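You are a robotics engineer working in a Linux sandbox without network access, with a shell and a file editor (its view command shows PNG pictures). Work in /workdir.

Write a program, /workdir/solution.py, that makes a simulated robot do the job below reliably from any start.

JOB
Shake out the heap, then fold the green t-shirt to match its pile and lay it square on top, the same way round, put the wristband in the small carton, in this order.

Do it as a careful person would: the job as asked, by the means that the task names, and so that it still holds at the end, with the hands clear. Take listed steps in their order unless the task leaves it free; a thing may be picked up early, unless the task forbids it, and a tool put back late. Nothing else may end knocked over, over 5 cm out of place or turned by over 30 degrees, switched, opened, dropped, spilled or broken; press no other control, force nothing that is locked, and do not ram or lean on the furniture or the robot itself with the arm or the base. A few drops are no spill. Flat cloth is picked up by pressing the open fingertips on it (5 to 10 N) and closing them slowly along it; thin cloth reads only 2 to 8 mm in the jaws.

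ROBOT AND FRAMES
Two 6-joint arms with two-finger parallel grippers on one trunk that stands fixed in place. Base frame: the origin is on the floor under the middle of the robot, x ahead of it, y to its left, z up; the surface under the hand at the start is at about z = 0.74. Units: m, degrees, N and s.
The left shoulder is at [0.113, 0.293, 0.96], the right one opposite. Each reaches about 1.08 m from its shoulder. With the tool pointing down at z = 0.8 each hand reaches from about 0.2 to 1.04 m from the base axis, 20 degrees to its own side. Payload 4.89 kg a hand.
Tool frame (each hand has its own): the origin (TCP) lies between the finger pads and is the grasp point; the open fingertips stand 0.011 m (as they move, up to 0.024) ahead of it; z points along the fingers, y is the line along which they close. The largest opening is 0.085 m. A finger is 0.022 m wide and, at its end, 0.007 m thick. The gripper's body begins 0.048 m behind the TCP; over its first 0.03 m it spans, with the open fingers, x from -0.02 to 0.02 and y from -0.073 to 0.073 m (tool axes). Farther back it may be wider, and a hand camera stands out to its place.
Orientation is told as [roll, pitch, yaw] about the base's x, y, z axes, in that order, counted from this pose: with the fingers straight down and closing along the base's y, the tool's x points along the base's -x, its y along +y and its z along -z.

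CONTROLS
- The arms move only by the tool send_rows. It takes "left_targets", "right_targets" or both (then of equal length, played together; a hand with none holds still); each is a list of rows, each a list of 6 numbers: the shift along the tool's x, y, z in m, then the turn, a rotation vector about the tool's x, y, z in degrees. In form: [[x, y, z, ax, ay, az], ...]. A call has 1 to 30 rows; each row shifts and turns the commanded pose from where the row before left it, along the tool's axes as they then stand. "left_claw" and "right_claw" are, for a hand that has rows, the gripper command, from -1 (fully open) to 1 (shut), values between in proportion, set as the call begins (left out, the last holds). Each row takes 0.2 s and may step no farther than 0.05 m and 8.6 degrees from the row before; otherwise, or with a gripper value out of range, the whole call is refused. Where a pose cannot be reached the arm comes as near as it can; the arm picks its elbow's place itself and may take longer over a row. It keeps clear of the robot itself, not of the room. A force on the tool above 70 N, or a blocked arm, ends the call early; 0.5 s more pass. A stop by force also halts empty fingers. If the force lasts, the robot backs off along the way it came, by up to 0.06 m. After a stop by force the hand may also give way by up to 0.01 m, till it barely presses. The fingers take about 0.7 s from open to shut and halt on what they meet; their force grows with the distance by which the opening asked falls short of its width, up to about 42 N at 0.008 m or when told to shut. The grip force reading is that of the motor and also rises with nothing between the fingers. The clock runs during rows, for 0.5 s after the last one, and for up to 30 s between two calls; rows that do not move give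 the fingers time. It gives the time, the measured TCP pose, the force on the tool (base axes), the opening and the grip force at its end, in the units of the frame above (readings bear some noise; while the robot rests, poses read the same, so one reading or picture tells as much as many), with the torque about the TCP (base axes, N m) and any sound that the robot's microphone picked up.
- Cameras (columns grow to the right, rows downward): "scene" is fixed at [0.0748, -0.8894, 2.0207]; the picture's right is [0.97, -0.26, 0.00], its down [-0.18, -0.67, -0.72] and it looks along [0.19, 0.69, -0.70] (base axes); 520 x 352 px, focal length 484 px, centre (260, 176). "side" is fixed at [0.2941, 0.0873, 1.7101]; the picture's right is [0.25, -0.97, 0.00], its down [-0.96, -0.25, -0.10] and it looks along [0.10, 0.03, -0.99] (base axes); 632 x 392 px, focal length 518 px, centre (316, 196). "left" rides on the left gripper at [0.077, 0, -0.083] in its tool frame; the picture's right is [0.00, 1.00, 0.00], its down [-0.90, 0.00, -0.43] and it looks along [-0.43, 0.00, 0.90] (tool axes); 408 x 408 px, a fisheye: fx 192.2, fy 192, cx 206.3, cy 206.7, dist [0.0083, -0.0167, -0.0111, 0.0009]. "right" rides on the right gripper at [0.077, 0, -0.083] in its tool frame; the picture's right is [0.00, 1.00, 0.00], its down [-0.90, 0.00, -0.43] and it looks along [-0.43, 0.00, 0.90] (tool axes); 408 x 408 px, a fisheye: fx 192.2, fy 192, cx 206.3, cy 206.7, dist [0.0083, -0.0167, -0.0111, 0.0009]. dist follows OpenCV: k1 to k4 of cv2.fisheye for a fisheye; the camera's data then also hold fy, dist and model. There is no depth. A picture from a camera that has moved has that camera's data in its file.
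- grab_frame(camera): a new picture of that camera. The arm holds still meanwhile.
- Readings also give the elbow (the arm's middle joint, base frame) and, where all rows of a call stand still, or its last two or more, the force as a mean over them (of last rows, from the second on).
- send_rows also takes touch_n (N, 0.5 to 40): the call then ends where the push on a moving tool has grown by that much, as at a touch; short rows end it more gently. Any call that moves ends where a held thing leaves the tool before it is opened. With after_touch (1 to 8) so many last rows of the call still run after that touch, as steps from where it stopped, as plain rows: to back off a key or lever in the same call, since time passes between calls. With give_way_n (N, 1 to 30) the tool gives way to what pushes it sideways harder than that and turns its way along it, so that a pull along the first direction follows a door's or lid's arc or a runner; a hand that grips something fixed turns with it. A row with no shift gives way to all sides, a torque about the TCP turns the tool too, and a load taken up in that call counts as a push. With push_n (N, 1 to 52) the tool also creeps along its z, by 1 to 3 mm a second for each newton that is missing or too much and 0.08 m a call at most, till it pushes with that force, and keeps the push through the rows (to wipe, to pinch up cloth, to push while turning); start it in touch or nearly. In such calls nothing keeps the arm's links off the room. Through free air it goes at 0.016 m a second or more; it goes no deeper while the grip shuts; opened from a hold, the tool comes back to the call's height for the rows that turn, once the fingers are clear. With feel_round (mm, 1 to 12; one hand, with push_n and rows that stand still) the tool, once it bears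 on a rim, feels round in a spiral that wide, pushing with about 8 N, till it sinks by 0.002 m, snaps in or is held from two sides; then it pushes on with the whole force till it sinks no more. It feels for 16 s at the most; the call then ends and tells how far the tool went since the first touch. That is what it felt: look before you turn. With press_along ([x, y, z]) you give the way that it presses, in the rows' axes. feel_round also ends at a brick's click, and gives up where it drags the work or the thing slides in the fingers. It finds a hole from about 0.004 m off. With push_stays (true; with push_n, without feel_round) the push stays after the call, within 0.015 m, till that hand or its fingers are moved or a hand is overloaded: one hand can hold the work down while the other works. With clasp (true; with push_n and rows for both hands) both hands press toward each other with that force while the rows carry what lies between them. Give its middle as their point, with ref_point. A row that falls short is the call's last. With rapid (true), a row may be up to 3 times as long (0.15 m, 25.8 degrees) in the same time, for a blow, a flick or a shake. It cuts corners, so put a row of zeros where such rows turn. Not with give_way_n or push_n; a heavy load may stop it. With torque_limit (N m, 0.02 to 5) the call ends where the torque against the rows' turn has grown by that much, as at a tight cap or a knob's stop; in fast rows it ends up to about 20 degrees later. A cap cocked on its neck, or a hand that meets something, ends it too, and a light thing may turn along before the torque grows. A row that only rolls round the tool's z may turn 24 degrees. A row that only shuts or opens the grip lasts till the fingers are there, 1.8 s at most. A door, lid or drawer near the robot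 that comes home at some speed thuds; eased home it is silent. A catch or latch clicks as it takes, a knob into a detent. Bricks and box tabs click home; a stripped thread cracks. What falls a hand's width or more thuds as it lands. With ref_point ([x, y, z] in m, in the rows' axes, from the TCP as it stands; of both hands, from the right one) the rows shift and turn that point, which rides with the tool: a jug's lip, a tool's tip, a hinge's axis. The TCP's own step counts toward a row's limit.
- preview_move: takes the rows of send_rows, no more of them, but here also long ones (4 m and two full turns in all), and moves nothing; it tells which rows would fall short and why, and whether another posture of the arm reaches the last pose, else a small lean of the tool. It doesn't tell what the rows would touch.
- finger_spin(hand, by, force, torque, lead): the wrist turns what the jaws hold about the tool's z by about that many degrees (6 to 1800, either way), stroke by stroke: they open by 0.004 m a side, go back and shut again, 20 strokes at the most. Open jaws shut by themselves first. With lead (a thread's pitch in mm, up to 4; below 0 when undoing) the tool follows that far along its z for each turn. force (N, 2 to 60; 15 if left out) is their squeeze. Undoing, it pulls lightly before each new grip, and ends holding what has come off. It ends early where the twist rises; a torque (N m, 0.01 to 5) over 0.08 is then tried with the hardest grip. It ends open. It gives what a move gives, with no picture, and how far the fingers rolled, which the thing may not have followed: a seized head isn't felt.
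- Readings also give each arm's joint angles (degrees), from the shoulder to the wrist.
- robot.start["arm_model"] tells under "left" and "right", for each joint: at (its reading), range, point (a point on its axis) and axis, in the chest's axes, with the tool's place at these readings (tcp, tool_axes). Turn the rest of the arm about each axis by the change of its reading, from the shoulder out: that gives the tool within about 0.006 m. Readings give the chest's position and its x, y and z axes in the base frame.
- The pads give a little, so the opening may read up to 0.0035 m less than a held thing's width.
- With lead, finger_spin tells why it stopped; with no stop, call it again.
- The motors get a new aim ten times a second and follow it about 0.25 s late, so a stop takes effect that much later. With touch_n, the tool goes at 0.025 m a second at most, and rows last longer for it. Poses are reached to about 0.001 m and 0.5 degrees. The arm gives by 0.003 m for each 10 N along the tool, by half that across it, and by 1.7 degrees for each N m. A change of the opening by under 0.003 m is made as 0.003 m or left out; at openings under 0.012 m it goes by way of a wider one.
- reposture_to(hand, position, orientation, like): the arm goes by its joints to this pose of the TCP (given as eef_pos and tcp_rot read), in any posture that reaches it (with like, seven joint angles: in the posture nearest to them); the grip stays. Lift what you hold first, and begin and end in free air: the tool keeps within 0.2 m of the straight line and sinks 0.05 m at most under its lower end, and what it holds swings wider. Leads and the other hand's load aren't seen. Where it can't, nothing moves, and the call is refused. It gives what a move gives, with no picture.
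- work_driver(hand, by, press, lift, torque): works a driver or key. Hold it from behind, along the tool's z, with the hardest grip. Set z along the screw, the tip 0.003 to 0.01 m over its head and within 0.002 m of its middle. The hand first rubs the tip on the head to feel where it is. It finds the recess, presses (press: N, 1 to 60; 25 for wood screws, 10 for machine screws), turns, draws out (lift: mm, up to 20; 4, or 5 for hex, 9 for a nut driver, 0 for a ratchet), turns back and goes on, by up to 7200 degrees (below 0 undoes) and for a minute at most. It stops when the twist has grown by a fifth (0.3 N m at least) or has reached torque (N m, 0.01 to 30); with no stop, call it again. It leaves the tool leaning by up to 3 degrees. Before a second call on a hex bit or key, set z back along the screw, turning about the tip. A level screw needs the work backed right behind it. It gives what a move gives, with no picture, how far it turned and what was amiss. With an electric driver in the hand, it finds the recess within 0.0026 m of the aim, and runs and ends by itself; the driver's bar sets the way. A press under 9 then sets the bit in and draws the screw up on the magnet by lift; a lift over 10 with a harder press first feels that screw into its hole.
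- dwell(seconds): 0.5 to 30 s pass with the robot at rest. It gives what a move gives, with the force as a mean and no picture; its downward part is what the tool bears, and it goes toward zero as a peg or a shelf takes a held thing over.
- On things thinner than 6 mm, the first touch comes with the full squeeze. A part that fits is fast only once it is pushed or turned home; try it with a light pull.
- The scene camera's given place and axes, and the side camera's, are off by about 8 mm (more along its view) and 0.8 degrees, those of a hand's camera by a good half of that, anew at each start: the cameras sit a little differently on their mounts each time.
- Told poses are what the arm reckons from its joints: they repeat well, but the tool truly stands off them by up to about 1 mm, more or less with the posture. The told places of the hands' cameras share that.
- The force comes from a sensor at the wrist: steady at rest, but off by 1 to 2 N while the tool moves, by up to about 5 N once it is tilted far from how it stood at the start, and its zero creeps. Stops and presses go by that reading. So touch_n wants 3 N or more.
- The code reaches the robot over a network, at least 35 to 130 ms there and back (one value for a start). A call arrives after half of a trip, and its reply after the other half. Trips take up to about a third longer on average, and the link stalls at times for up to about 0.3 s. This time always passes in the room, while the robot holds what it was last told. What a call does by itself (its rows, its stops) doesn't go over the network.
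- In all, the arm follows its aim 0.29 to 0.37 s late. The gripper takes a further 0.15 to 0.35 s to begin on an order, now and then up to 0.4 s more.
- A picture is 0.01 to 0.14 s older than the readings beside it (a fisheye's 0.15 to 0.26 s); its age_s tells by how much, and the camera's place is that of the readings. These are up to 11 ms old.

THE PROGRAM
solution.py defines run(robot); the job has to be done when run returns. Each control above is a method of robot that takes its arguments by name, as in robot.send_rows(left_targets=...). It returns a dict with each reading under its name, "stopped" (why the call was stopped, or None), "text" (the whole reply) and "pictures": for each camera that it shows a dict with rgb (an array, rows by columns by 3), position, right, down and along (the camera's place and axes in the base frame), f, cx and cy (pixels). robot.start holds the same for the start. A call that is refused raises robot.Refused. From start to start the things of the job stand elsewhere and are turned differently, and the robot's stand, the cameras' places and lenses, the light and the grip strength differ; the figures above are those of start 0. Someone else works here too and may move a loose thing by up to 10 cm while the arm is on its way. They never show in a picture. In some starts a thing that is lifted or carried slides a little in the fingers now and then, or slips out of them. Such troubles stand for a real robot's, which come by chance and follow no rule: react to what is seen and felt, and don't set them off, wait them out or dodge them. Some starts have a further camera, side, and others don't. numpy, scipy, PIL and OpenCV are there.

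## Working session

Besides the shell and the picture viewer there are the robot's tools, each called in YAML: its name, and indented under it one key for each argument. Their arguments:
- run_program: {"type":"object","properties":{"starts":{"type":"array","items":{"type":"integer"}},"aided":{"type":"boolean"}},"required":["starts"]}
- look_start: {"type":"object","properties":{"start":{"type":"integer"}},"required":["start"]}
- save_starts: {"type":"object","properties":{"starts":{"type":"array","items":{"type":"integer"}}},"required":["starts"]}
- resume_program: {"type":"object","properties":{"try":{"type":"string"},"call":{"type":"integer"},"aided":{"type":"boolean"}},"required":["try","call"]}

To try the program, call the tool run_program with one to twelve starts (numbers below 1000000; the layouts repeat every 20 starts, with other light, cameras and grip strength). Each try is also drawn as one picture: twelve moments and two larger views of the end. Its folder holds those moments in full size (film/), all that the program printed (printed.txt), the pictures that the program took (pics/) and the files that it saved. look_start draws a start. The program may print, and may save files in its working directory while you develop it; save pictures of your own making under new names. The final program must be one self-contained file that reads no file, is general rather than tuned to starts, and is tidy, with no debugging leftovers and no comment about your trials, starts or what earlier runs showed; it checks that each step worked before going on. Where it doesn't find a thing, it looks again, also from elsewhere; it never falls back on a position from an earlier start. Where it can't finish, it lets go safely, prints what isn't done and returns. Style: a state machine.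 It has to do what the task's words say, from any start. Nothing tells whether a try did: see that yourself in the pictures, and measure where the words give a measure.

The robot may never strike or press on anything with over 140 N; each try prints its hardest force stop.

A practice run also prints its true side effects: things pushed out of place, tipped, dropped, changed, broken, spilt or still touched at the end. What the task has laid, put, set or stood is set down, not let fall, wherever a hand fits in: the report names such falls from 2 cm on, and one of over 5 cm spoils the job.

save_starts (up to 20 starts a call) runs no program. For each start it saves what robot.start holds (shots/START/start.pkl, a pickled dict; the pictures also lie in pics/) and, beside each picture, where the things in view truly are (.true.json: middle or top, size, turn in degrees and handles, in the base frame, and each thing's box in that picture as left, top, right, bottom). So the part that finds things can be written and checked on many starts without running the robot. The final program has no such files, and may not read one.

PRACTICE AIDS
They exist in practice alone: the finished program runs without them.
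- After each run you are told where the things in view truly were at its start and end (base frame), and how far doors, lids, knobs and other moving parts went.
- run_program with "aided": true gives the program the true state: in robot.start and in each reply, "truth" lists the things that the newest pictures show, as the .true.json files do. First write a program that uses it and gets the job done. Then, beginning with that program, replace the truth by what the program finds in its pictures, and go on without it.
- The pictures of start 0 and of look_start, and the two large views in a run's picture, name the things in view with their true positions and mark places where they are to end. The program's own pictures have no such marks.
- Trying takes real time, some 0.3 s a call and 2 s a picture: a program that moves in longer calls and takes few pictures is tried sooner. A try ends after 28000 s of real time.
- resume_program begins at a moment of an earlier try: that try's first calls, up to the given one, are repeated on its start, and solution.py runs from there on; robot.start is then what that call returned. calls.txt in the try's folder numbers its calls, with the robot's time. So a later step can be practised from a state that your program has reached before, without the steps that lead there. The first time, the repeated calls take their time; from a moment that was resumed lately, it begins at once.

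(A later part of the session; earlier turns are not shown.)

```bash
cd /workdir && sed -n 1,300p src/60_job.py
```

```text
# ----------------------------------------------------------------------- job

class Job:
    """The state machine: each state does one step, checks it and returns the next state."""

    def __init__(self, robot):
        self.room = Room()
        self.arms = Arms(robot, self.room)
        self.middle = 0.0                   # y of the middle of the free room on the table
        self.things = np.zeros((0, 2))      # outlines that the fingers keep away from
        self.held = np.zeros((0, 2))        # where the hands last held the cloth
        self.pile = self.pile_size = self.pile_top = None
        self.view = self.shirt = self.layout = self.carton = None
        self.grips, self.sides = {}, []     # the pinches and the folds that come next
        self.tries, self.spreads = Counter(), 0
        self.steps_done = 0

    def run(self):
        state = self.survey
        state = self.resumed(state)  #DEV
        while state:
            self.tries[state.__name__] += 1
            self.checkpoint(state)  #DEV
            if state.__name__ in ("shake", "unstack") and self.arms.reading["time_s"] > TIME_CAP: break  #DEV
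            if self.tries[state.__name__] > PATIENCE.get(state.__name__, 8):
                break
            try:
                state = state()
            except Setback as setback:
                print(f"{state.__name__}: {setback}")
                say("SETBACK", setback)  #DEV
                self.let_go()
                state = self.survey if self.pile_top is None else self.assess if self.steps_done < 3 else self.take_band
        self.let_go()
        print("Not done: " + "; ".join(STEPS[self.steps_done:]) if STEPS[self.steps_done:] else "Done.")

    # ------------------------------------------------------------ moves

    def look_pose(self, hand):
        return np.array([self.room.front + 0.32, self.middle + (0.05 if hand == "left" else -0.41),
                         self.room.table + 0.41]), tool()

    def aside(self, hand="left"):
        """Where a hand waits while the other one works in the middle."""
        y = self.room.left - 0.2 if hand == "left" else self.middle - 0.55
        return np.array([self.room.near + 0.28, y, self.room.table + 0.36]), tool()

    def withdraw(self, *hands):
        """Takes the hands up and to where their cameras overlook the table."""
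        arms = self.arms
        clear = [{h: arms.eased(h, np.maximum(arms.position(h), least), arms.axes(h)) for h in hands}
                 for least in ([0.0, -1.0, self.room.table + 0.12], [0.4, -1.0, self.room.table + 0.2])]
        arms.move(*clear, {h: self.look_pose(h) for h in hands}, step=FAST)

    def set_down(self, hands):
        """Carries what the hands hold, clear of the other things, to the middle of the table and lowers it there."""
        arms, room = self.arms, self.room
        empty = [hand for hand in HANDS if hand not in hands]
        if empty:
            arms.set_jaws(empty, PINCH)
            arms.move(arms.shifted(empty, 0.06 * UP), {hand: self.aside(hand) for hand in empty}, step=FAST)
        centre = np.mean([arms.position(hand) for hand in hands], 0)
        grips = {hand: (arms.position(hand) - centre, arms.axes(hand)) for hand in hands}
        stations = [{hand: arms.eased(hand, [room.front + x, y, room.table + z] + offset, axes)
                     for hand, (offset, axes) in grips.items()}
                    for x, y, z in ((0.25, centre[1], 0.5), (0.25, self.middle, 0.5), (0.4, self.middle, 0.1), (0.4, self.middle, 0.035))]
        arms.move(*stations[:3])
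        arms.move(stations[3], touch_n=6.0)

    def let_go(self):
        """Sets down what the hands hold and takes them clear, as far as that can be done."""
        arms = self.arms
        for _ in range(2):
            with suppress(Setback):
                if any(arms.holds(hand) for hand in HANDS):
                    self.set_down([hand for hand in HANDS if arms.holds(hand)])
                break
        if arms.gripping:
            with suppress(Setback):
                widest = max(arms.opening(hand) for hand in arms.gripping)
                arms.set_jaws(list(arms.gripping), min(max(PINCH, widest + 0.012), MAX_OPENING))
        for hands in (HANDS, HANDS[:1], HANDS[1:], HANDS[:1]):
            if any(np.linalg.norm(arms.position(h) - self.look_pose(h)[0]) > 0.01 for h in hands):
                with suppress(Setback):
                    self.withdraw(*hands)

    def pinch_poses(self, grips, yaws, inset=0.005, height=0.0, lean=0.0):
        """A grip is a point of the cloth's edge and the direction into the cloth; the jaws close along it."""
        poses = {}
        for hand, (point, inward) in grips.items():
            axes = tool(yaws[hand] + wrap(bearing(inward) - 90 - yaws[hand], 180), inward, lean)
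            outward = self.arms.outward(hand, point)
            sideways = outward - (outward @ inward) * inward
            poses[hand] = self.arms.eased(hand, at(point + inset * inward, self.room.table + height) - TIP * axes[:, 2], axes,
                                          sideways if np.linalg.norm(sideways) > 0.5 else outward, (0.0, 0.11))
        return poses

    def pinch(self, grips, yaws=AHEAD, opening=0.035, inset=0.005, height=0.0, lean=0.0, least=0.001):
        """Pinches edges of the cloth, and tries once more, further in, with a hand that has got too little."""
        arms = self.arms
        for attempt in range(2):
            poses = self.pinch_poses(grips, yaws, inset + 0.01 * attempt, height, lean)
            arms.move(*descent(poses, 0.04 if attempt else 0.11), jaws={hand: opening for hand in grips})
            arms.set_jaws(grips, 0.0, gripping=True)
            grips = {hand: grip for hand, grip in grips.items() if arms.opening(hand) < least}
            if not grips:
                return
            arms.set_jaws(grips, 0.012)
            arms.move(arms.shifted(grips, 0.04 * UP))
        raise Setback("the cloth was missed")

    def check_grip(self, *hands):
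        if not all(self.arms.holds(hand) for hand in hands):
            raise Setback("it slipped out of the fingers")

    def release(self, *hands):
        self.check_grip(*hands)
        self.arms.set_jaws(hands, PINCH)
        self.withdraw(*hands)

    def abreast(self, centre, z, span, yaws, lean=0.0, turned=0.0):
        """Both hands side by side on a level line."""
        half = heading(90 + turned) * span / 2
        return {hand: self.arms.eased(hand, at(centre + SIDE[hand] * half, z),
                                      tool(yaws[hand] + turned, heading(turned), lean)) for hand in HANDS}

    def stretch(self, centre, z, span, yaws, longest):
        """Parts the hands till the cloth between them is taut, and gives their distance."""
        arms = self.arms
        while span < longest:
            span += 0.015
            arms.move(self.abreast(centre, z, span, yaws))
            self.check_grip(*HANDS)
            if (arms.force("right") - arms.force("left"))[1] > 2 * TAUT:
                break
        return span

    def arc(self, starts, targets, way, lean):
        """The stations that carry pinched edges over the cloth to their targets, which lie toward way."""
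        stations = []
        for share, rise, tilt in ((0.12, 0.4, 0.0), (0.4, 0.8, 0.3), (0.65, 0.7, 0.7), (0.9, 0.25, 1.0), (1.0, 0.0, 1.0)):
            stations.append({})
            for hand, (start, axes) in starts.items():
                start = start + TIP * axes[:, 2]
                path = targets[hand] - start
                skew = wrap(bearing(axes[:, 1]) - bearing(way), 180)
                axes = leant(turn(UP, -2 * skew * share) @ axes, -way, tilt * lean)
                tip = start + share * path + (0.008 * (1 - share) + rise * np.linalg.norm(path) / 2) * UP
                stations[-1][hand] = self.arms.eased(hand, tip - TIP * axes[:, 2], axes)
        return stations

    def turn_over(self, targets, way, lean):
        """Lays the pinched edges down at their targets and slips off them."""
        arms = self.arms
        upright = {hand: tool(bearing(arms.axes(hand)[:, 1]) - 90) for hand in HANDS}
        arms.move(*self.arc(arms.pose, targets, way, lean), step=0.035)
        self.check_grip(*HANDS)
        arms.set_jaws(HANDS, 0.02)
        arms.move(*({hand: arms.eased(hand, *pose) for hand, pose in arms.shifted(HANDS, by).items()}
                    for by in (at(0.03 * way, 0.025), at(0.035 * way, 0.05))), step=0.03)
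        arms.move({hand: arms.eased(hand, arms.position(hand) + at(-0.04 * way, 0.05), upright[hand]) for hand in HANDS}, step=FAST)
        self.withdraw(*HANDS)

    def shake_and_draw(self):
        """Shakes what the right hand holds and draws it out along the table, to find its lowest end."""
        arms, room = self.arms, self.room
        self.spreads = 0
        top = np.array([0.55, 0.0, room.table + 0.55])
        stations = [{"right": arms.eased("right", *arms.shifted(["right"], 0.15 * UP)["right"])},
                    {"right": (top, tool()), "step": FAST}, {"rows": 1}]
        for drop in (0.1, 0.0) * 2:
            stations += [{"right": (top - drop * UP, tool()), "step": 0.12}, {"rows": 1}]
        arms.move(*stations)
        self.check_grip("right")
        self.steps_done = 0
        end = np.array([room.near + 0.47, self.middle - 0.41, room.table + 0.05])
        arms.move({"right": (end, tool()), "left": self.look_pose("left")})
        self.check_grip("right")
        shirt = self.find_shirt()
        point = shirt.outline[np.argmax(np.linalg.norm(shirt.outline - end[:2], axis=1))]
        self.grips = {"left": (point, unit(shirt.inward(point) + unit(end[:2] - point)))}
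        say("line", np.linalg.norm(point - end[:2]).round(3))  #DEV
        if np.linalg.norm(point - end[:2]) > 0.41:
            return self.pull_apart
        self.held = end[None, :2]
        self.release("right")
        return self.assess

    # ------------------------------------------------------------ looks

    def look(self, hand="left", height=0.003):
        self.view = TopView(self.arms.picture(hand), self.room.table + height)
        return self.view

    def on_table(self):
        return (GRID[..., 0] > self.room.near + 0.006) & (GRID[..., 1] < self.room.left - 0.006)

    def find_pile(self):
        """Looks for the pile from above, and keeps a frame at its middle that heads toward the collar."""
        view = self.look("right", (self.pile_top or self.room.table + 0.04) - self.room.table)
        for patch in sorted(patches(view.cloth(), 0.03), key=lambda patch: patch.centre[1]):
            frame, size = boxed(patch.outline)
            alike = max(size) < 0.29 if self.pile_top is None else np.abs(size - self.pile_size).max() < 0.012
            if alike and patch.area > 0.82 * np.prod(size) and patch.centre[1] < self.middle - 0.2:
                self.pile, self.pile_size = frame, size if self.pile_top is None else self.pile_size
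                say("pile", frame.origin.round(3), round(frame.angle, 1), size.round(3), [(t["centre"], t["yaw"] + 90) for t in self.arms.truth or [] if t["name"].startswith("folded")])  #DEV
                return True
        return False

    def find_room(self, view):
        """Finds the middle of the free room between the pile and the other things in a view."""
        things = patches((band_mask(view) | carton_mask(view)) & self.on_table(), 0.001)
        if things:
            self.things = np.vstack([view.raised(thing.outline[::4], self.room.table + 0.05) for thing in things])
            self.middle = (self.things[:, 1].min() + corners(self.pile, self.pile_size)[:, 1].max()) / 2
        return bool(things)

    def find_shirt(self, hand="left", height=0.003):
        """The largest piece of cloth in a camera's view that is not the pile."""
        view = self.look(hand, height)
        rim = corners(self.pile, self.pile_size + 0.012)
        hull = cv2.convexHull(np.vstack([rim, view.lowered(rim, self.pile_top)]).astype(np.float32))[:, 0]
        found = patches(grown(grown(view.cloth() & ~filled(hull), -0.004), 0.004), 0.008)
        self.shirt = found[0] if found else None
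        self.draw()  #DEV
        if not found:
            raise Setback("the t-shirt is not in view")
        return self.shirt

    def find_thing(self, mask_of, least_area, name):
        """A thing in the left camera's view, as the hull of its outline at half its height."""
        view = self.look("left", 0.025)
        mask = mask_of(view) & self.on_table()
        if self.arms.holds("left"):
            mask &= ~view.behind(self.arms.position("left") - 0.01 * UP, 0.05)
        found = patches(grown(grown(mask, -0.002), 0.002), least_area)
        if not found:
            raise Setback(f"the {name} is not in view")
        hull = cv2.convexHull(found[0].outline.astype(np.float32))[:, 0]
        self.shirt = None; self.draw(hull, name=name)  #DEV
        say(name, patches(filled(hull), 0)[0].centre.round(3), boxed(hull)[1].round(3), round(boxed(hull)[0].angle), [t.get("centre") for t in self.arms.truth or [] if name in t["name"]])  #DEV
        return patches(filled(hull), 0)[0]

    def height_at(self, hand, point, expected):
        """Feels for the height of what lies under a point."""
        arms = self.arms
        arms.move({hand: (at(point, expected + TIP + 0.03), tool())}, step=FAST, jaws={hand: 0.0})
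        if not arms.move({hand: (at(point, expected + TIP - 0.03), tool())}, step=0.003, touch_n=4.0):
            raise Setback("nothing was felt")
        return arms.position(hand)[2] - SHUT_TIP + GIVE * arms.force(hand)[2]

    def clearance(self, points):
        """How far points lie from the pile, the other things and the table's near edge."""
        from_pile = (np.abs(self.pile.own(points)) - self.pile_size / 2).max(1)
        from_things = np.linalg.norm(points[:, None] - self.things, axis=2).min(1)
        return np.minimum.reduce([from_pile, from_things, points[:, 0] - self.room.near + 0.02])

    # ------------------------------------------------------------ states

    def survey(self):
        """Finds the table, the pile and the free room between it and the other things."""
        arms, room = self.arms, self.room
        self.middle = (-0.04, 0.03, -0.1)[(self.tries["survey"] - 1) % 3]
        arms.move({h: self.look_pose(h) for h in HANDS}, step=FAST, jaws={h: MAX_OPENING for h in HANDS})
        view = self.look()
        room.near, room.left = table_edges(view)
        room.far = room.near + TABLE_DEPTH
        if not (self.find_pile() and self.find_room(view)):
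            return self.survey
        above = self.view
        arms.move(arms.shifted(["right"], [0.0, 0.17, 0.0]), step=FAST)
        top = height_between(above, self.look("right", 0.04), corners(self.pile, 0.8 * self.pile_size))
        room.table = self.height_at("right", [room.near + 0.48, self.middle - 0.15], room.table)
        self.pile_top = max(top, room.table + LEAST_PILE)
        self.withdraw(*HANDS)
        say("room", vars(room), "middle", self.middle, "left", self.things[:, 1].min(), "pile top", top)  #DEV
        return self.assess

    def assess(self):
        """Looks how the t-shirt lies and chooses the next step toward having it flat and on its face."""
        self.find_pile()
        try:
            shirt = self.find_shirt()
            self.find_room(self.view)
        except Setback:
            if self.steps_done == 2:
                return self.inspect
            shirt = self.find_shirt("right")
        self.steps_done = 0
        frame, costs, shoulders = find_shoulders(shirt)
        face_up = len(print_of(self.view, shirt)) * CELL ** 2 > 0.0004
        known = shirt.area > 0.07 and costs @ SHOULDER_WEIGHTS < 2.42
        self.draw(frame.world(traced(NECKLINE + [SEAM])[0]), print_of(self.view, shirt)[::20].reshape(-1, 2), name="a")  #DEV
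        say("assess area %.3f" % shirt.area, "costs", costs.round(2), round(costs @ SHOULDER_WEIGHTS, 2), frame.origin.round(3), round(frame.angle), "face_up", face_up)  #DEV
        if shirt.area > 0.14 and not face_up:
            self.layout = spread_layout(shirt, frame.origin)
            if self.layout.is_flat():
                self.sides, self.steps_done = [1, -1], 1
                return self.fold_side
        if known and not face_up and abs(frame.angle) < 62 and self.spreads < 2:
```

```bash
cd /workdir && sed -n 300,600p src/60_job.py
```

```text
        if known and not face_up and abs(frame.angle) < 62 and self.spreads < 2:
            self.grips = {hand: (shirt.nearest(shoulder.world(mirrored(np.subtract(SEAM, COLLAR), SIDE[hand]))), shoulder.along)
                          for hand, shoulder in zip(HANDS, shoulders)}
            return self.spread
        self.grips = {"right": self.loose_end(frame.world(mirrored([HEM, ARM], 1 if face_up else -1)) if known else [])}
        return self.shake

    def loose_end(self, wanted):
        """A far, sharp end of the cloth that the right hand can pinch: near a wanted point, else one not held last."""
        shirt, outline = self.shirt, self.shirt.outline
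        sharp = np.array([np.mean(shirt.distance(point + RING) > 0) for point in outline])
        fresh = np.linalg.norm(outline[:, None] - self.held, axis=2).min(1, initial=1.0) > 0.12
        merit = np.linalg.norm(outline - shirt.centre, axis=1) + 0.15 * sharp + fresh + 8 * (self.clearance(outline) > 0.04)
        for point, reach, worth in zip(wanted, (0.11, 0.05), (4, 2)):
            merit += worth * (np.linalg.norm(outline - point, axis=1) < reach)
        for _ in range(6):
            point = outline[np.argmax(merit)]
            poses = self.pinch_poses({"right": (point, shirt.inward(point))}, AHEAD)
            if self.arms.can({"left": self.aside()}, *descent(poses, 0.11), margin=0.015):
                break
            merit[np.linalg.norm(outline - point, axis=1) < 0.06] -= 20
        return point, shirt.inward(point)

    def shake(self):
        """Takes the heap by one end and shakes it out.

        Whether the cloth will come to lie on its face depends on which of its sides the right hand takes."""
        self.arms.move({"left": self.aside()}, step=FAST)
        self.held = np.vstack([self.held, self.grips["right"][0]])
        self.pinch(self.grips, opening=PINCH, inset=0.01)
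        return self.shake_and_draw()

    def unstack(self):
        """Takes a t-shirt that does not lie well on the pile off again, to begin anew."""
        self.arms.move({"left": self.aside()}, step=FAST)
        self.pinch({"right": (self.pile.world([0.02, 0.0]), self.pile.along)}, {"right": -60.0}, opening=PINCH,
                   height=self.pile_top - self.room.table + 0.008)
        return self.shake_and_draw()

    def pull_apart(self):
        """Takes the end that hung lowest in the other hand, and lays the cloth down taut."""
        arms, room = self.arms, self.room
        self.pinch(self.grips)
        span = np.linalg.norm(arms.position("left") - arms.position("right")) + 0.01
        y, high = self.middle - 0.03, room.table + 0.42
        centre = np.array([room.front + 0.20, y])
        arms.move(arms.shifted(HANDS, 0.15 * UP), self.abreast(centre, high, span, AHEAD))
        span = self.stretch(centre, high, span, AHEAD, 0.58)
        arms.move(self.abreast([room.front + 0.11, y], high - 0.04, span, AHEAD), {"rows": 1},
                  self.abreast([room.front + 0.44, y], room.table + 0.07, span, AHEAD),
                  self.abreast([room.front + 0.50, y], room.table + 0.035, span, AHEAD))
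        self.held = np.array([arms.position(hand)[:2] for hand in HANDS])
        self.release(*HANDS)
        return self.assess

    def spread(self):
        """Takes the t-shirt by its shoulders, shakes it and lays it out on its face, the collar near."""
        arms, room = self.arms, self.room
        self.spreads += 1
        line = self.grips["left"][0] - self.grips["right"][0]
        turned = wrap(bearing(line) - 90)
        self.pinch(self.grips, {hand: INWARD[hand] + turned for hand in HANDS})
        self.held = np.zeros((0, 2))
        centre, high, span = np.array([room.near + 0.33, self.middle]), room.table + 0.5, np.linalg.norm(line) - 0.01
        arms.move(arms.shifted(HANDS, 0.12 * UP), self.abreast(centre, high - 0.2, span, INWARD, turned=turned / 2),
                  self.abreast(centre, high, span, INWARD))
        span = self.stretch(centre, high, span, INWARD, span + 0.08)
        say("span", round(span, 3), round(np.linalg.norm(line), 3))  #DEV
        stations = []
        for swing in (0.05, -0.05, 0.05, 0.0):
            stations += [dict(self.abreast(centre + [swing, 0], high - abs(swing), span, INWARD), step=0.13), {"rows": 1}]
        arms.move(*stations, {"rows": 3})
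        self.check_grip(*HANDS)
        arms.move(*(self.abreast([x, self.middle], room.table + z, span, INWARD, lean) for x, z, lean in (
            (room.near + 0.44, 0.48, 45), (room.front + 0.60, 0.46, 56),
            (room.front + 0.16, 0.07, 10), (room.front + 0.10, 0.033, 0))))
        self.release(*HANDS)
        return self.assess

    def fold_side(self):
        """Folds one side in, by its sleeve and near its corner of the hem."""
        layout, side = self.layout, self.sides.pop(0)
        frame, half = layout.frame, self.pile_size[0] / 2 + WIDER
        crease = Frame(frame.world([side * half, 0.06]), frame.angle - side * TAPER)
        way, along = -side * frame.across, layout.end(side * 0.14) - 0.045
        ends = np.array([layout.cuff(side), frame.world([side * layout.edge(side, along), along])])
        ends[0] += way * np.clip(0.035 - self.clearance(ends[:1])[0], 0.0, 0.04)
        self.draw(ends, name="g")  #DEV
        goals = crease.world(mirrored(crease.own(ends)) + mirrored(FOLD_ALLOWANCE, side))
        heights = self.room.table + np.array([0.02 if self.sides else 0.03, 0.012])
        for hands, margin in ((HANDS[::side], 0.03), (HANDS[::-side], 0.03), (HANDS[::side], 0.0)):
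            grips = {hand: (end, way) for hand, end in zip(hands, ends)}
            targets = {hand: at(goal, height) for hand, goal, height in zip(hands, goals, heights)}
            poses = self.pinch_poses(grips, AHEAD)
            if self.arms.can(*descent(poses, 0.11), *self.arc(poses, targets, way, 45), margin=margin):
                break
        say("hands", hands)  #DEV
        self.pinch(grips)
        self.turn_over(targets, way, 45)
        shirt, (across, along) = self.find_shirt(), layout.outline.T
        stays = (side * across < 0) | ((side * across < half - 0.05) & (along > 0.3))
        self.layout = layout = Layout(shirt, snapped(shirt, frame, layout.outline[stays][::3]))
        alongs = np.arange(0.06, 0.45, 0.02)
        errors = [layout.edge(side, along) for along in alongs] - (half - np.tan(np.radians(TAPER)) * (alongs - 0.06))
        say("moved", (layout.frame.origin - frame.origin).round(3), round(layout.frame.angle - frame.angle, 1), "crease", round(half, 3), (1000 * errors).round().astype(int).tolist())  #DEV
        if STOP_AFTER == "sides" and not self.sides: return None  #DEV
        if np.abs(errors).max() > 0.022:
            raise Setback("the side is not folded straight")
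        return self.fold_side if self.sides else self.fold_hem

    def fold_hem(self):
        """Folds the hem up to the shoulders."""
        layout = folded_layout(self.find_shirt())
        frame = layout.frame
        say("strip", frame.origin.round(3), round(frame.angle, 1), layout.size.round(3), round(layout.patch.area / np.prod(layout.size), 3))  #DEV
        ends = np.array([[across, layout.end(across)] for across in (HEM_SPAN / 2, -HEM_SPAN / 2)])
        goals = ends * [1, -1] + [0.0, ends[:, 1].mean() + layout.outline[:, 1].min() + HEM_SHORT]
        self.pinch({hand: (end, -frame.along) for hand, end in zip(HANDS, frame.world(ends))},
                   INWARD, opening=PINCH, inset=0.01, height=0.001)
        self.turn_over({hand: at(goal, self.room.table + 0.022) for hand, goal in zip(HANDS, frame.world(goals))},
                       -frame.along, 25)
        return self.stack

    def stack(self):
        """Takes the folded t-shirt by its fold and draws it onto the pile, so that its front comes up."""
        arms, room = self.arms, self.room
        if not self.find_pile():
            raise Setback("the pile is not in view")
        arms.move({"left": self.aside(), "right": (at([room.front + 0.25, self.middle], room.table + 0.36), tool())}, step=FAST)
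        layout = folded_layout(self.find_shirt("right", 0.016))
        frame, length = layout.frame, layout.size[1]
        self.draw(corners(frame, layout.size), name="p")  #DEV
        say("package", frame.origin.round(3), round(frame.angle, 1), layout.size.round(3), round(layout.patch.area / np.prod(layout.size), 3))  #DEV
        usual, farthest = layout.reaches()
        say("sticks", (farthest - usual).round(3))  #DEV
        if np.abs(layout.size - self.pile_size).max() > 0.026 or layout.patch.area < 0.83 * np.prod(layout.size):
            raise Setback("the t-shirt is not folded square")
        self.steps_done = 2
        across = {hand: SIDE[hand] * FOLD_SPAN / 2 for hand in HANDS}
        self.pinch({hand: (frame.world([across[hand], layout.end(across[hand])]), -frame.along) for hand in HANDS},
                   INWARD, **FOLD_PINCH)

        def holding(place, along, z, splays=(20, 20), lean=0.0):
            """The middles of the pads at a place, the fingers splayed toward each other and leant toward the robot."""
            poses, slant = {}, np.sin(np.radians(lean))
            for hand, splay in zip(HANDS, splays):
                inward = -SIDE[hand] * place.across
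                axes = leant(tool(place.angle + INWARD[hand], -place.along, lean), inward, splay)
                pads = at(place.world([across[hand], along + 0.012 * slant]), z + 0.02 * slant)
                poses[hand] = arms.eased(hand, pads - TIP / 2 * axes[:, 2], axes, inward)
            return poses

        pile, top, end = self.pile, self.pile_top, END - length / 2
        hanging, low = top + length + 0.02, (25, 0)
        arms.move(holding(frame, length / 2 - 0.03, room.table + 0.07, (0, 0)), holding(frame, 0.02, hanging - 0.08, (10, 10)),
                  holding(frame, 0.04, hanging), holding(pile, length / 2 + 0.03, hanging), {"rows": 3})
        self.check_grip(*HANDS)
        for hand in HANDS: self.debug(hand)  #DEV
        T = [t for t in arms.truth or [] if t["name"] == "green t-shirt"]  #DEV
        if T: say("HANG", (1000 * pile.own(T[0]["own_corners"] + [T[0]["neck"]])[:, 0]).round(), (1000 * (hanging - np.array(T[0]["own_corners"] + [T[0]["neck"]])[:, 2])).round())  #DEV
        if STOP_AFTER == "hang": arms.gripping = set(); self.let_go = lambda: 0; return None  #DEV
        for lean in range(5, 46, 5):
            laying = [holding(pile, length / 2 + 0.01, hanging - 0.045), holding(pile, 0.0, top + 0.01 + length / 2, (20, 10), lean / 2),
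                      holding(pile, end + 0.03, top + 0.06, low, lean), holding(pile, end, top + 0.03, low, lean)]
            back = np.sin(np.radians(lean - 10))
            leaving = [holding(pile, end + 0.035 * back, top + 0.06, low, lean), holding(pile, end + 0.02 + 0.08 * back, top + 0.1, low, lean),
                       holding(pile, 0.05, top + 0.16, low)]
            if arms.can(*laying, *leaving, margin=0.024):
                break
        say("lean", lean)  #DEV
        arms.move(*laying, step=0.03)
        self.check_grip(*HANDS)
        arms.set_jaws(HANDS, 0.028)
        arms.move(*leaving, step=0.025)
        self.withdraw(*HANDS)
        return self.inspect

    def inspect(self):
        """Checks from above that the t-shirt lies square on the pile, front up."""
        view = self.look("right", self.pile_top - self.room.table + 0.012)
        self.shirt = stack = min(patches(view.cloth(), 0.03), key=lambda patch: np.linalg.norm(patch.centre - self.pile.origin))
        usual, farthest = Layout(stack, self.pile).reaches()
        printed = self.pile.own(print_of(view, stack))
        self.draw(corners(self.pile, self.pile_size), print_of(view, stack)[::20].reshape(-1, 2), name="i")  #DEV
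        beyond = farthest - np.tile(self.pile_size / 2, 2)
        say("beyond l f r n", beyond.round(3), "sticks", (farthest - usual).round(3), "print", len(printed), printed.mean(0).round(3) if len(printed) else "")  #DEV
        self.judge()  #DEV
        if STOP_AFTER == "inspect": return None  #DEV
        if (np.any(beyond > [0.018, 0.022] * 2) or (farthest - usual).max() > 0.013
                or len(printed) * CELL ** 2 < 0.001 or np.abs(printed.mean(0) - [0, -0.025]).max() > 0.02):
            return self.unstack
        self.steps_done = 3
        return self.take_band

    def overlook(self):
        """Looks for the carton and the wristband, from a different place at each try."""
        x, y, z = ([0.28, 0.33, 0.36], [0.36, 0.25, 0.41], [0.24, 0.13, 0.41])[(self.tries["take_band"] - 1) % 3]
        position = np.array([self.room.near + x, self.middle + y, self.room.table + z])
        self.arms.move({"left": (position, tool())}, step=FAST, jaws={"left": MAX_OPENING})
        return self.find_thing(carton_mask, 0.004, "carton"), self.find_thing(band_mask, 0.0008, "wristband")

    def take_band(self):
        """Takes the wristband from above, with the fingers on the sides that are clear of the carton."""
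        arms, room = self.arms, self.room
        self.carton, band = self.overlook()
        place = band.centre
        for _ in range(4):
            yaw = max(range(-90, 91, 15), key=lambda yaw: min(0.04, *np.abs(self.carton.distance(
                place + 0.05 * np.outer([1, -1], heading(yaw + 90))))) - 1e-4 * abs(yaw))
            arms.move({"left": (at(place, room.table + 0.13), tool(yaw))}, step=FAST)
            aimed, place = place, self.find_thing(band_mask, 0.0008, "wristband").centre
            if np.linalg.norm(place - aimed) < 0.012:
                break
        arms.move({"left": (at(place, room.table + 0.08), tool(yaw))})
        if arms.move({"left": (at(place, room.table + 0.03), tool(yaw))}, step=0.005, touch_n=6.0):
            raise Setback("a finger came down on something")
        arms.set_jaws(["left"], 0.0, gripping=True)
        arms.move(arms.shifted(["left"], 0.1 * UP))
        self.check_grip("left")
        return self.put_band

    def put_band(self):
        """Sets the wristband down in the middle of the carton."""
        arms, room = self.arms, self.room
        frame, size = boxed(self.carton.outline)
        for _ in range(4):
            arms.move({"left": (at(frame.origin + [0.11, 0.0], room.table + 0.22), tool())})
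            self.check_grip("left")
            aimed, (frame, size) = frame.origin, boxed(self.find_thing(carton_mask, 0.004, "carton").outline)
            if np.linalg.norm(frame.origin - aimed) < 0.02:
                break
        axes = tool(frame.angle if size[0] > size[1] else wrap(frame.angle + 90, 180))
        arms.move({"left": (at(frame.origin, room.table + 0.115), axes)})
        arms.move({"left": (at(frame.origin, room.table + 0.026), axes)}, step=0.005, touch_n=4.0)
        if arms.position("left")[2] > room.table + 0.068:
            arms.move(arms.shifted(["left"], 0.06 * UP))
            return self.put_band
        arms.set_jaws(["left"], min(arms.opening("left") + 0.012, MAX_OPENING))
        arms.move(arms.shifted(["left"], 0.14 * UP))
        carton, band = self.overlook()
        if carton.distance(band.centre[None])[0] > -0.015:
            return self.take_band
        self.steps_done = 4
        return None

    def resumed(self, state):  #DEV
        import glob  #DEV
        start = self.arms.reading  #DEV
        self.number = int(np.argmin(np.linalg.norm(np.array(LAYOUTS) - start["left_eef_pos"], axis=1)))  #DEV
        chosen = variant(self.number, start["time_s"] > 0.5); globals().update(chosen); say("variant", chosen)  #DEV
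        if start["time_s"] > 0.5:  #DEV
            for name in sorted(glob.glob("/workdir/runs/%s*pkl" % (RESUME_FROM or "*/ck_")))[::-1]:  #DEV
                key = pickle.load(open(name, "rb"))  #DEV
                if RESUME_FROM in name and (RESUME_STATE or abs(key[0] - start["time_s"]) < 1.5 and np.allclose(key[1], start["left_eef_pos"] + start["right_eef_pos"], atol=0.002)):  #DEV
                    say("resumed from", name)  #DEV
                    vars(self.room).update(key[3]); vars(self).update({k: Frame(*v[1:]) if isinstance(v, tuple) and isinstance(v[0], str) else v for k, v in key[4].items()})  #DEV
                    self.tries = Counter(); self.arms.truth = None  #DEV
                    return getattr(self, RESUME_STATE or {"fold_side": "assess", "spread": "assess", "shake": "assess"}.get(key[2], key[2]))  #DEV
            raise RuntimeError("no checkpoint")  #DEV
        return state  #DEV

    def checkpoint(self, state):  #DEV
        r = self.arms.reading  #DEV
        say("==", state.__name__, "t", r["time_s"], "calls", self.arms.calls)  #DEV
        keep = {k: ("F", v.origin, v.angle) if isinstance(v, Frame) else v for k, v in vars(self).items() if k not in ("room", "arms", "view", "shirt", "shoulders", "tries", "layout", "carton")}  #DEV
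        pickle.dump((r["time_s"], list(r["left_eef_pos"]) + list(r["right_eef_pos"]), state.__name__, vars(self.room), keep), open("ck_%03d.pkl" % self.arms.calls, "wb"))  #DEV

    def judge(self):  #DEV
        T = {t["name"]: t for t in (self.arms.truth or [])[::-1]}  #DEV
        if "green t-shirt" in T and "folded green t-shirt" in T:  #DEV
            p, t = T["folded green t-shirt"], T["green t-shirt"]; f = Frame(p["centre"], p["yaw"] + 90); mm = lambda x: (1000 * f.own(x)).round().astype(int).tolist()  #DEV
            say("TRUE pile", p["centre"], p["yaw"] + 90, "centre", mm(t["centre"]), "corners", mm(t["corners"]), "neck", mm(t["neck"]), "z", t["centre"][2], t["top_z"], t["neck"][2], "own", mm(t["own_corners"]))  #DEV

    def debug(self, camera):  #DEV
        self.arms.picture(camera)  #DEV

    def draw(self, *marks, name=""):  #DEV
        im = np.clip(self.view.colour[:, :, ::-1] * 200, 0, 255).astype("u1").copy()  #DEV
        T = [t for t in self.arms.truth or [] if t["name"] == "green t-shirt"]  #DEV
        if T: say("   truth", {k: v for k, v in T[0].items() if k not in ("box", "name", "corners")})  #DEV
        for pts, col, rad in ([(self.shirt.outline[::3], (255, 0, 0), 0)] if self.shirt else []) + [(m, (0, 0, 255), 1) for m in marks] + [(np.array(t["own_corners"] + [t["neck"]])[:, :2], (0, 255, 255), 2) for t in T if "own_corners" in t]:  #DEV
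            for p in np.atleast_2d(to_cell(pts)): cv2.circle(im, (int(round(p[0])), int(round(p[1]))), rad, col, -1)  #DEV
        cv2.imwrite("v%03d%s.png" % (self.arms.calls, name), im[70:490, 140:690])  #DEV


def run(robot):
    Job(robot).run()
```

```bash
cd /workdir && grep -H -E "^(TRUE|beyond|package|strip|variant)" runs/02[2-9]_*/log.txt runs/03*_*/log.txt | cut -c1-330; ls runs/031_start*/; cat tools/ed.py; cat tools/build.py
```

```text
runs/022_start12/log.txt:variant {}
runs/022_start12/log.txt:strip [ 0.527 -0.055] 0.8 [0.206 0.472] 0.854
runs/022_start15/log.txt:variant {}
runs/022_start15/log.txt:strip [ 0.539 -0.027] 0.6 [0.202 0.482] 0.902
runs/022_start15/log.txt:package [ 0.419 -0.026] -1.4 [0.199 0.236] 0.929
runs/022_start17/log.txt:variant {}
runs/022_start17/log.txt:strip [ 0.52  -0.078] -4.0 [0.218 0.486] 0.844
runs/022_start18/log.txt:variant {}
runs/022_start18/log.txt:strip [ 0.545 -0.036] 1.3 [0.204 0.463] 0.925
runs/022_start18/log.txt:package [ 0.432 -0.044] 2.4 [0.201 0.24 ] 0.947
runs/022_start18/log.txt:beyond l f r n [0.035 0.018 0.011 0.014] sticks [0.011 0.007 0.008 0.004] print 903 [-0.024 -0.023]
runs/022_start18/log.txt:TRUE pile [0.423, -0.423, 0.771] 3.0 centre [9, 2] corners [[-90, -121], [-94, 136], [114, 124], [109, -85]] neck [-37, 133] z 0.794 0.818 0.773 own [[105, 100], [-58, 65], [45, 46], [63, 77]]
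runs/022_start19/log.txt:variant {}
runs/022_start19/log.txt:strip [ 0.527 -0.085] -1.3 [0.218 0.49 ] 0.874
runs/022_start19/log.txt:strip [ 0.531 -0.094] 1.3 [0.203 0.493] 0.85
runs/022_start2/log.txt:variant {}
runs/022_start2/log.txt:strip [ 0.576 -0.041] 0.2 [0.21 0.49] 0.886
runs/022_start2/log.txt:package [ 0.458 -0.043] 0.2 [0.21  0.236] 0.914
runs/022_start2/log.txt:beyond l f r n [0.042 0.025 0.022 0.014] sticks [0.027 0.012 0.008 0.008] print 893 [-0.022 -0.023]
runs/022_start2/log.txt:TRUE pile [0.475, -0.447, 0.771] 9.0 centre [-2, 10] corners [[-79, -121], [-130, 81], [151, 109], [84, -85]] neck [-56, 124] z 0.792 0.818 0.779 own [[93, 116], [-74, 82], [-13, 67], [90, 125]]
runs/022_start3/log.txt:variant {}
runs/022_start3/log.txt:strip [ 0.527 -0.043] 2.2 [0.201 0.479] 0.884
runs/022_start3/log.txt:package [ 0.399 -0.049] 1.7 [0.2   0.237] 0.934
runs/022_start3/log.txt:beyond l f r n [-0.004  0.001 -0.002  0.023] sticks [0.002 0.004 0.002 0.004] print 1012 [-0.012 -0.048]
runs/022_start3/log.txt:TRUE pile [0.392, -0.433, 0.771] 0.0 centre [-6, -13] corners [[81, -115], [-92, -118], [-99, 105], [87, 92]] neck [-14, 99] z 0.799 0.82 0.783 own [[40, 100], [-47, 89], [-27, 41], [-51, 24]]
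runs/022_start4/log.txt:variant {}
runs/022_start5/log.txt:variant {}
runs/022_start5/log.txt:strip [ 0.524 -0.073] 1.9 [0.197 0.465] 0.891
runs/022_start7/log.txt:variant {}
runs/022_start7/log.txt:strip [ 0.535 -0.025] 2.6 [0.211 0.481] 0.877
runs/022_start7/log.txt:package [ 0.415 -0.028] 4.2 [0.208 0.235] 0.903
runs/022_start7/log.txt:beyond l f r n [0.018 0.015 0.003 0.005] sticks [0.014 0.006 0.006 0.001] print 1122 [ 0.002 -0.018]
runs/022_start7/log.txt:TRUE pile [0.436, -0.425, 0.771] 26.0 centre [6, 5] corners [[97, -95], [-85, -113], [-109, 117], [107, 121]] neck [-20, 125] z 0.798 0.823 0.776 own [[102, 101], [-43, 87], [20, 49], [42, 38]]
runs/022_start7/log.txt:strip [ 0.528 -0.004] -2.1 [0.224 0.478] 0.848
runs/022_start7/log.txt:package [0.415 0.008] -4.2 [0.219 0.233] 0.891
runs/022_start7/log.txt:beyond l f r n [ 0.012  0.02   0.026 -0.002] sticks [0.007 0.009 0.008 0.001] print 1008 [ 0.003 -0.015]
runs/022_start7/log.txt:TRUE pile [0.436, -0.425, 0.771] 26.0 centre [-3, 11] corners [[98, -94], [-89, -100], [-129, 109], [112, 116]] neck [10, 127] z 0.795 0.816 0.772 own [[25, 110], [-91, 72], [-8, 110], [4, 43]]
runs/022_start8/log.txt:variant {}
runs/022_start8/log.txt:strip [ 0.553 -0.086] 3.6 [0.212 0.467] 0.869
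runs/022_start9/log.txt:variant {}
runs/022_start9/log.txt:strip [ 0.528 -0.053] -2.9 [0.211 0.482] 0.851
runs/022_start9/log.txt:package [ 0.402 -0.048] -0.7 [0.208 0.233] 0.894
runs/022_start9/log.txt:beyond l f r n [ 0.002  0.004 -0.003  0.016] sticks [0.007 0.006 0.001 0.004] print 914 [ 0.009 -0.029]
runs/022_start9/log.txt:TRUE pile [0.426, -0.437, 0.771] -12.0 centre [1, -7] corners [[-95, -109], [-97, 112], [98, 106], [87, -111]] neck [-9, 112] z 0.797 0.821 0.783 own [[21, 74], [-48, 91], [25, 30], [-3, 36]]
runs/023_start7/log.txt:variant {'RESUME_FROM': '022_start7/ck_085', 'STOP_AFTER': 'hang'}
runs/023_start7/log.txt:package [ 0.416 -0.028] 4.2 [0.208 0.236] 0.897
runs/024_start7/log.txt:variant {'RESUME_FROM': '022_start7/ck_085', 'STOP_AFTER': 'hang', 'FOLD_PINCH': {'opening': 0.045, 'inset': 0.012, 'height': 0.005, 'lean': 15}}
runs/024_start7/log.txt:package [ 0.416 -0.028] 4.2 [0.208 0.235] 0.902
runs/025_start7/log.txt:variant {'RESUME_FROM': '022_start7/ck_085', 'STOP_AFTER': 'hang', 'FOLD_PINCH': {'opening': 0.045, 'inset': 0.012, 'height': 0.009, 'lean': 30}}
runs/025_start7/log.txt:package [ 0.415 -0.028] 4.2 [0.208 0.235] 0.901
runs/026_start7/log.txt:variant {'RESUME_FROM': '022_start7/ck_085', 'STOP_AFTER': 'hang', 'FOLD_PINCH': {'opening': 0.045, 'inset': 0.002, 'height': 0.004, 'lean': 15}}
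runs/026_start7/log.txt:package [ 0.416 -0.028] 4.2 [0.208 0.235] 0.902
runs/027_start15/log.txt:variant {'RESUME_FROM': '022_start15/ck_081', 'STOP_AFTER': 'hang'}
runs/027_start15/log.txt:package [ 0.418 -0.026] -1.3 [0.199 0.236] 0.928
runs/028_start15/log.txt:variant {'RESUME_FROM': '022_start15/ck_081', 'STOP_AFTER': 'inspect', 'FOLD_PINCH': {'opening': 0.045, 'inset': 0.012, 'height': 0.005, 'lean': 15}}
runs/028_start15/log.txt:package [ 0.418 -0.026] -1.3 [0.199 0.236] 0.928
runs/028_start15/log.txt:beyond l f r n [ 0.009  0.017 -0.004  0.009] sticks [0.011 0.009 0.001 0.002] print 965 [ 0.006 -0.029]
runs/028_start15/log.txt:TRUE pile [0.365, -0.432, 0.771] -5.0 centre [2, 1] corners [[-82, -112], [-98, 121], [105, 120], [95, -100]] neck [13, 124] z 0.796 0.816 0.775 own [[20, 104], [-24, 86], [41, 38], [-48, 41]]
runs/029_start15/log.txt:variant {'RESUME_FROM': '022_start15/ck_081', 'STOP_AFTER': 'inspect', 'FOLD_PINCH': {'opening': 0.045, 'inset': 0.012, 'height': 0.008, 'lean': 30}}
runs/029_start15/log.txt:package [ 0.418 -0.026] -1.3 [0.199 0.236] 0.928
runs/029_start15/log.txt:beyond l f r n [ 0.008  0.019 -0.003  0.007] sticks [0.012 0.01  0.002 0.004] print 909 [ 0.008 -0.023]
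runs/029_start15/log.txt:TRUE pile [0.365, -0.432, 0.771] -5.0 centre [3, 3] corners [[-79, -109], [-90, 130], [109, 116], [95, -99]] neck [20, 126] z 0.796 0.818 0.774 own [[20, 100], [-35, 89], [44, 44], [-42, 38]]
runs/030_start15/log.txt:variant {'RESUME_FROM': '022_start15/ck_081', 'STOP_AFTER': 'hang', 'FOLD_PINCH': {'opening': 0.045, 'inset': 0.004, 'height': 0.006, 'lean': 22}}
runs/030_start15/log.txt:package [ 0.418 -0.026] -1.3 [0.199 0.236] 0.928
runs/031_start15/log.txt:variant {'RESUME_FROM': '022_start15/ck_081', 'STOP_AFTER': 'hang', 'FOLD_PINCH': {'opening': 0.045, 'inset': 0.018, 'height': 0.006, 'lean': 22}}
runs/031_start15/log.txt:package [ 0.418 -0.026] -1.3 [0.199 0.236] 0.928
calls.txt
ck_000.pkl
film
film.png
log.txt
pics
printed.txt
solution.py
v004.png
v004p.png
class Ed:
    def __init__(s,p): s.p='/workdir/src/'+p; s.s=open(s.p).read()
    def rep(s,a,b):
        assert s.s.count(a)==1,(a,s.s.count(a)); s.s=s.s.replace(a,b); s.save()
    def between(s,a,b,new):
        assert s.s.count(a)==1,(a,s.s.count(a))
        i=s.s.index(a); j=s.s.index(b,i); s.s=s.s[:i]+new+s.s[j:]; s.save()
    def save(s): open(s.p,'w').write(s.s)
import glob,sys,re
final='final' in sys.argv
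out=[]
for f in sorted(glob.glob('/workdir/src/[0-9]*.py')):
    for l in open(f):
        t=l.rstrip('\n')
        if t.endswith('#DEV'):
            if not final: out.append(t)
        elif t.endswith('#FINAL'):
            if final: out.append(t[:-6].rstrip())
        else: out.append(t)
s='\n'.join(out)+'\n'
if final:
    s=re.sub(r'\n{4,}','\n\n\n',s); s=re.sub(r'\n\n\n(    )',r'\n\n\1',s).lstrip('\n')
open(sys.argv[2] if len(sys.argv)>2 else '/workdir/solution.py','w').write(s)
compile(s,'s','exec'); print(len(s.split('\n')),'lines')
```

```bash
cd /workdir && cat tmp/t14.py; echo -------; cat tmp/dry.py; echo ------; cat tools/mock.py; nproc; free -g
```

```text
# kinematic dry run of the folding, stacking and band states over extreme layouts
import sys,os,glob,json; sys.path.insert(0,'/workdir/tools')
from mock import *
globals().update(G)
os.chdir('/workdir/tmp/mock')
def poly(fr,half): return patches(filled(fr.world(np.vstack([half,mirrored(half)[::-1]]))),0)[0]
class V: 
    colour=np.zeros(GRID.shape[:2]+(3,))
def trial(near,mid,pile,yaw,ang=0,dy=0):
    for f in glob.glob('*'): os.remove(f)
    global GAP; GAP=[]
    m=Mock(10,[]); m.gaps=GAP; m.grab_frame=lambda camera: dict(pictures={camera:None}); J=Job(m); J.draw=lambda *a,**k:None; J.arms.truth=None
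    J.room.near,J.room.far,J.room.left=near,near+0.8,mid+0.59; J.middle=mid
    J.things=np.array([[0.5,mid+0.28]]); J.pile,J.pile_size,J.pile_top=Frame(pile,yaw),np.array([0.209,0.233]),0.781
    J.arms.move({h:J.look_pose(h) for h in HANDS},step=FAST)
    fr=Frame((J.room.front+0.03,mid+dy),ang); half=np.array(NECKLINE+[SEAM,ARM,CUFF_TOP,CUFF_LOW,ARMPIT,HEM]); strip=np.array(NECKLINE+[(0.105,0.028),(0.105,0.472)])
    flat=poly(fr,half); one=patches(filled(fr.world(np.vstack([strip,mirrored(half)[::-1]]))),0)[0]
    seq=[one,poly(fr,strip),poly(fr,strip),poly(fr,np.array([(0.105,0),(0.105,0.235)]))]
    J.find_shirt=lambda *a: seq.pop(0); J.find_pile=lambda: True
    J.layout=Layout(flat,fr); J.sides=[1,-1]; st=J.fold_side
    try:
        while st.__name__!='inspect': name=st.__name__; st=st()
        res='ok'
    except Setback as e: res=f'{name} {J.sides}: {e}'
    print([round(min(g for g,t in GAP[a:b]),3) for a,b in ((0,len(GAP)),)],min(GAP)[1],near,mid,pile,yaw,ang,res,[l for l in open('log.txt').read().split('\n') if l.startswith(('lean','hands'))])
for a in [(0.18,-0.04,(0.35,-0.429),3),(0.18,-0.04,(0.363,-0.447),7),(0.23,-0.045,(0.41,-0.46),7),(0.18,-0.04,(0.365,-0.44),-5),(0.18,-0.04,(0.365,-0.44),10),(0.23,-0.01,(0.44,-0.42),26),(0.23,-0.04,(0.445,-0.455),-8),(0.285,-0.04,(0.475,-0.46),0),(0.285,0.055,(0.475,-0.35),0),(0.285,0.055,(0.475,-0.35),0,5),(0.285,-0.04,(0.475,-0.46),0,-5)]: trial(*a)
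-------
# kinematic dry run of shake / pull_apart / spread / unstack / band over extreme layouts
import sys,os,glob; sys.path.insert(0,'/workdir/tools')
from mock import *
globals().update(G)
os.chdir('/workdir/tmp/mock')
def job(near,mid,left=None):
    m=Mock(10,[]); m.grab_frame=lambda camera: dict(pictures={camera:None}); J=Job(m); J.draw=lambda *a,**k:None; J.arms.truth=None
    J.room.near,J.room.far,J.room.left=near,near+0.8,left or mid+0.6; J.middle=mid
    J.pile,J.pile_size,J.pile_top=Frame((near+0.19,mid-0.41),0),np.array([0.209,0.233]),0.781; J.things=np.array([[near+0.1,mid+0.3]])
    J.arms.move({h:J.look_pose(h) for h in HANDS},step=FAST); return J
def line(near,mid,L): return lambda *a: patches(filled(np.array([near+0.47,mid-0.41])+np.array([[0,0],[0.05,0.2],[0.03,L],[-0.05,0.2]])),0)[0]
for near,mid,left in ((0.23,-0.034,0.567),(0.18,-0.04,0.567),(0.285,0.07,0.66),(0.285,-0.03,0.567)):
    out=[]
    for ang in (-60,-30,0,30,60):
      for dx in (0.2,0.3,0.42):
        J=job(near,mid,left); f=Frame(np.array([J.room.front+dx,mid])-0.13*heading(ang),ang)
        J.grips={h:(f.world(mirrored(SEAM,SIDE[h])),f.along) for h in HANDS}
        try: J.spread()
        except Setback as e: out.append(f'spread {ang} {dx}:{e}')
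    for L in (0.42,0.5,0.58):
        J=job(near,mid,left); J.find_shirt=line(near,mid,L); J.grips={'right':(np.array([near+0.25,mid]),heading(30))}
        try: J.shake()()
        except Setback as e: out.append(f'pull {L}:{e}')
    for dx in (0.03,0.15,0.35,0.55):
      for dy in (-0.25,0,0.15,0.25,0.32):
        bad=[]
        for ang in range(0,180,30):
            J=job(near,mid,left); J.find_shirt=line(near,mid,0.3); J.grips={'right':(np.array([near+dx,mid+dy]),heading(ang))}
            if not J.arms.can({'left':J.aside()},*descent(J.pinch_poses(J.grips,AHEAD),0.11),margin=0.015): bad.append(f'{ang}na'); continue
            try: J.shake()
            except Setback as e: bad.append(f'{ang}:{str(e)[4:30]}')
        if bad: out.append(f'shake {dx} {dy}: {bad}')
    J=job(near,mid,left); J.find_shirt=line(near,mid,0.3); J.arms.holds=lambda h: True
    try: J.unstack()
    except Setback as e: out.append(f'un:{e}')
    print(near,mid); print('\n'.join('   '+o for o in out))
------
# kinematic mock robot: replays given pictures
import sys,pickle,os,numpy as np
sys.path.insert(0,'/workdir/tools')
from cam import load
from scipy.spatial.transform import Rotation as Rot
G={}; exec(open('/workdir/solution.py').read(),G)
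class Mock:
    class Refused(Exception): pass
    def __init__(s,layout,pics):
        s.start=pickle.load(open(f'/workdir/shots/{layout}/start.pkl','rb')); s.r={k:v for k,v in s.start.items() if k!='pictures'}
        s.A=G['Arms'](s,G['Room']()); s.pose=dict(s.A.pose); s.q={h:s.A.angles(h) for h in G['HANDS']}; s.pics=list(pics); s.t=0
    def reply(s,stop=None):
        for h in s.pose:
            p,R=s.pose[h]; s.r[h+'_eef_pos']=p.tolist(); s.r[h+'_tcp_rot']=Rot.from_matrix(R@G['TOOL_DOWN']).as_euler('xyz',degrees=True).tolist()
            q=s.q[h]; s.r[h+'_joint angles']=[q[0],q[1],0,*q[2:]]
        s.r['time_s']=s.t; s.r['stopped']=stop; s.r['text']=''; return dict(s.r)
    def send_rows(s,**k):
        stop=None; track={h:[s.q[h]] for h in s.pose}
        for h in s.pose:
            rows=k.get(h+'_targets')
            if not rows: continue
            assert len(rows)<=30
            for r in rows:
                m=3 if k.get('rapid') else 1
                assert np.linalg.norm(r[:3])<=0.05*m and np.linalg.norm(r[3:])<=8.6*m,r
                p,R=s.pose[h]; s.pose[h]=(p+R@r[:3],R@Rot.from_rotvec(r[3:],degrees=True).as_matrix())
                s.q[h]=s.A.arm[h].solve(*s.pose[h],s.q[h]); assert s.q[h] is not None; track[h].append(s.q[h])
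                if 'touch_n' in k and s.pose[h][0][2]<(0.8055 if s.pose[h][0][1]<-0.3 and s.pose[h][0][0]<0.62 else 0.765): stop='touch'; break
            if h+'_claw' in k: s.r[h+'_gripper_width']=max((1-k[h+'_claw'])/2*0.085,0.004 if 'touch_n' in k or s.pose[h][0][2]<0.78 else 0)
            n=len(rows)
        s.t+=0.2*n+0.6
        if hasattr(s,'gaps'):
            for i in range(n+1):
                a,b=[s.A.arm[h].balls(track[h][min(i,len(track[h])-1)]) for h in s.pose]
                s.gaps.append(((np.linalg.norm(a[:,None,:3]-b[None,:,:3],axis=2)-a[:,None,3]-b[None,:,3]).min(),(round(s.t),i,s.pose['left'][0].round(2).tolist())))
        return s.reply(stop)
    def dwell(s,seconds): return s.reply()
    def grab_frame(s,camera):
        r=s.reply(); r['pictures']={camera:load(s.pics.pop(0)) if camera in s.pose else None}; return r
2
               total        used        free      shared  buff/cache   available
Mem:               3           0           3           0           0           3
Swap:              0           0           0
```

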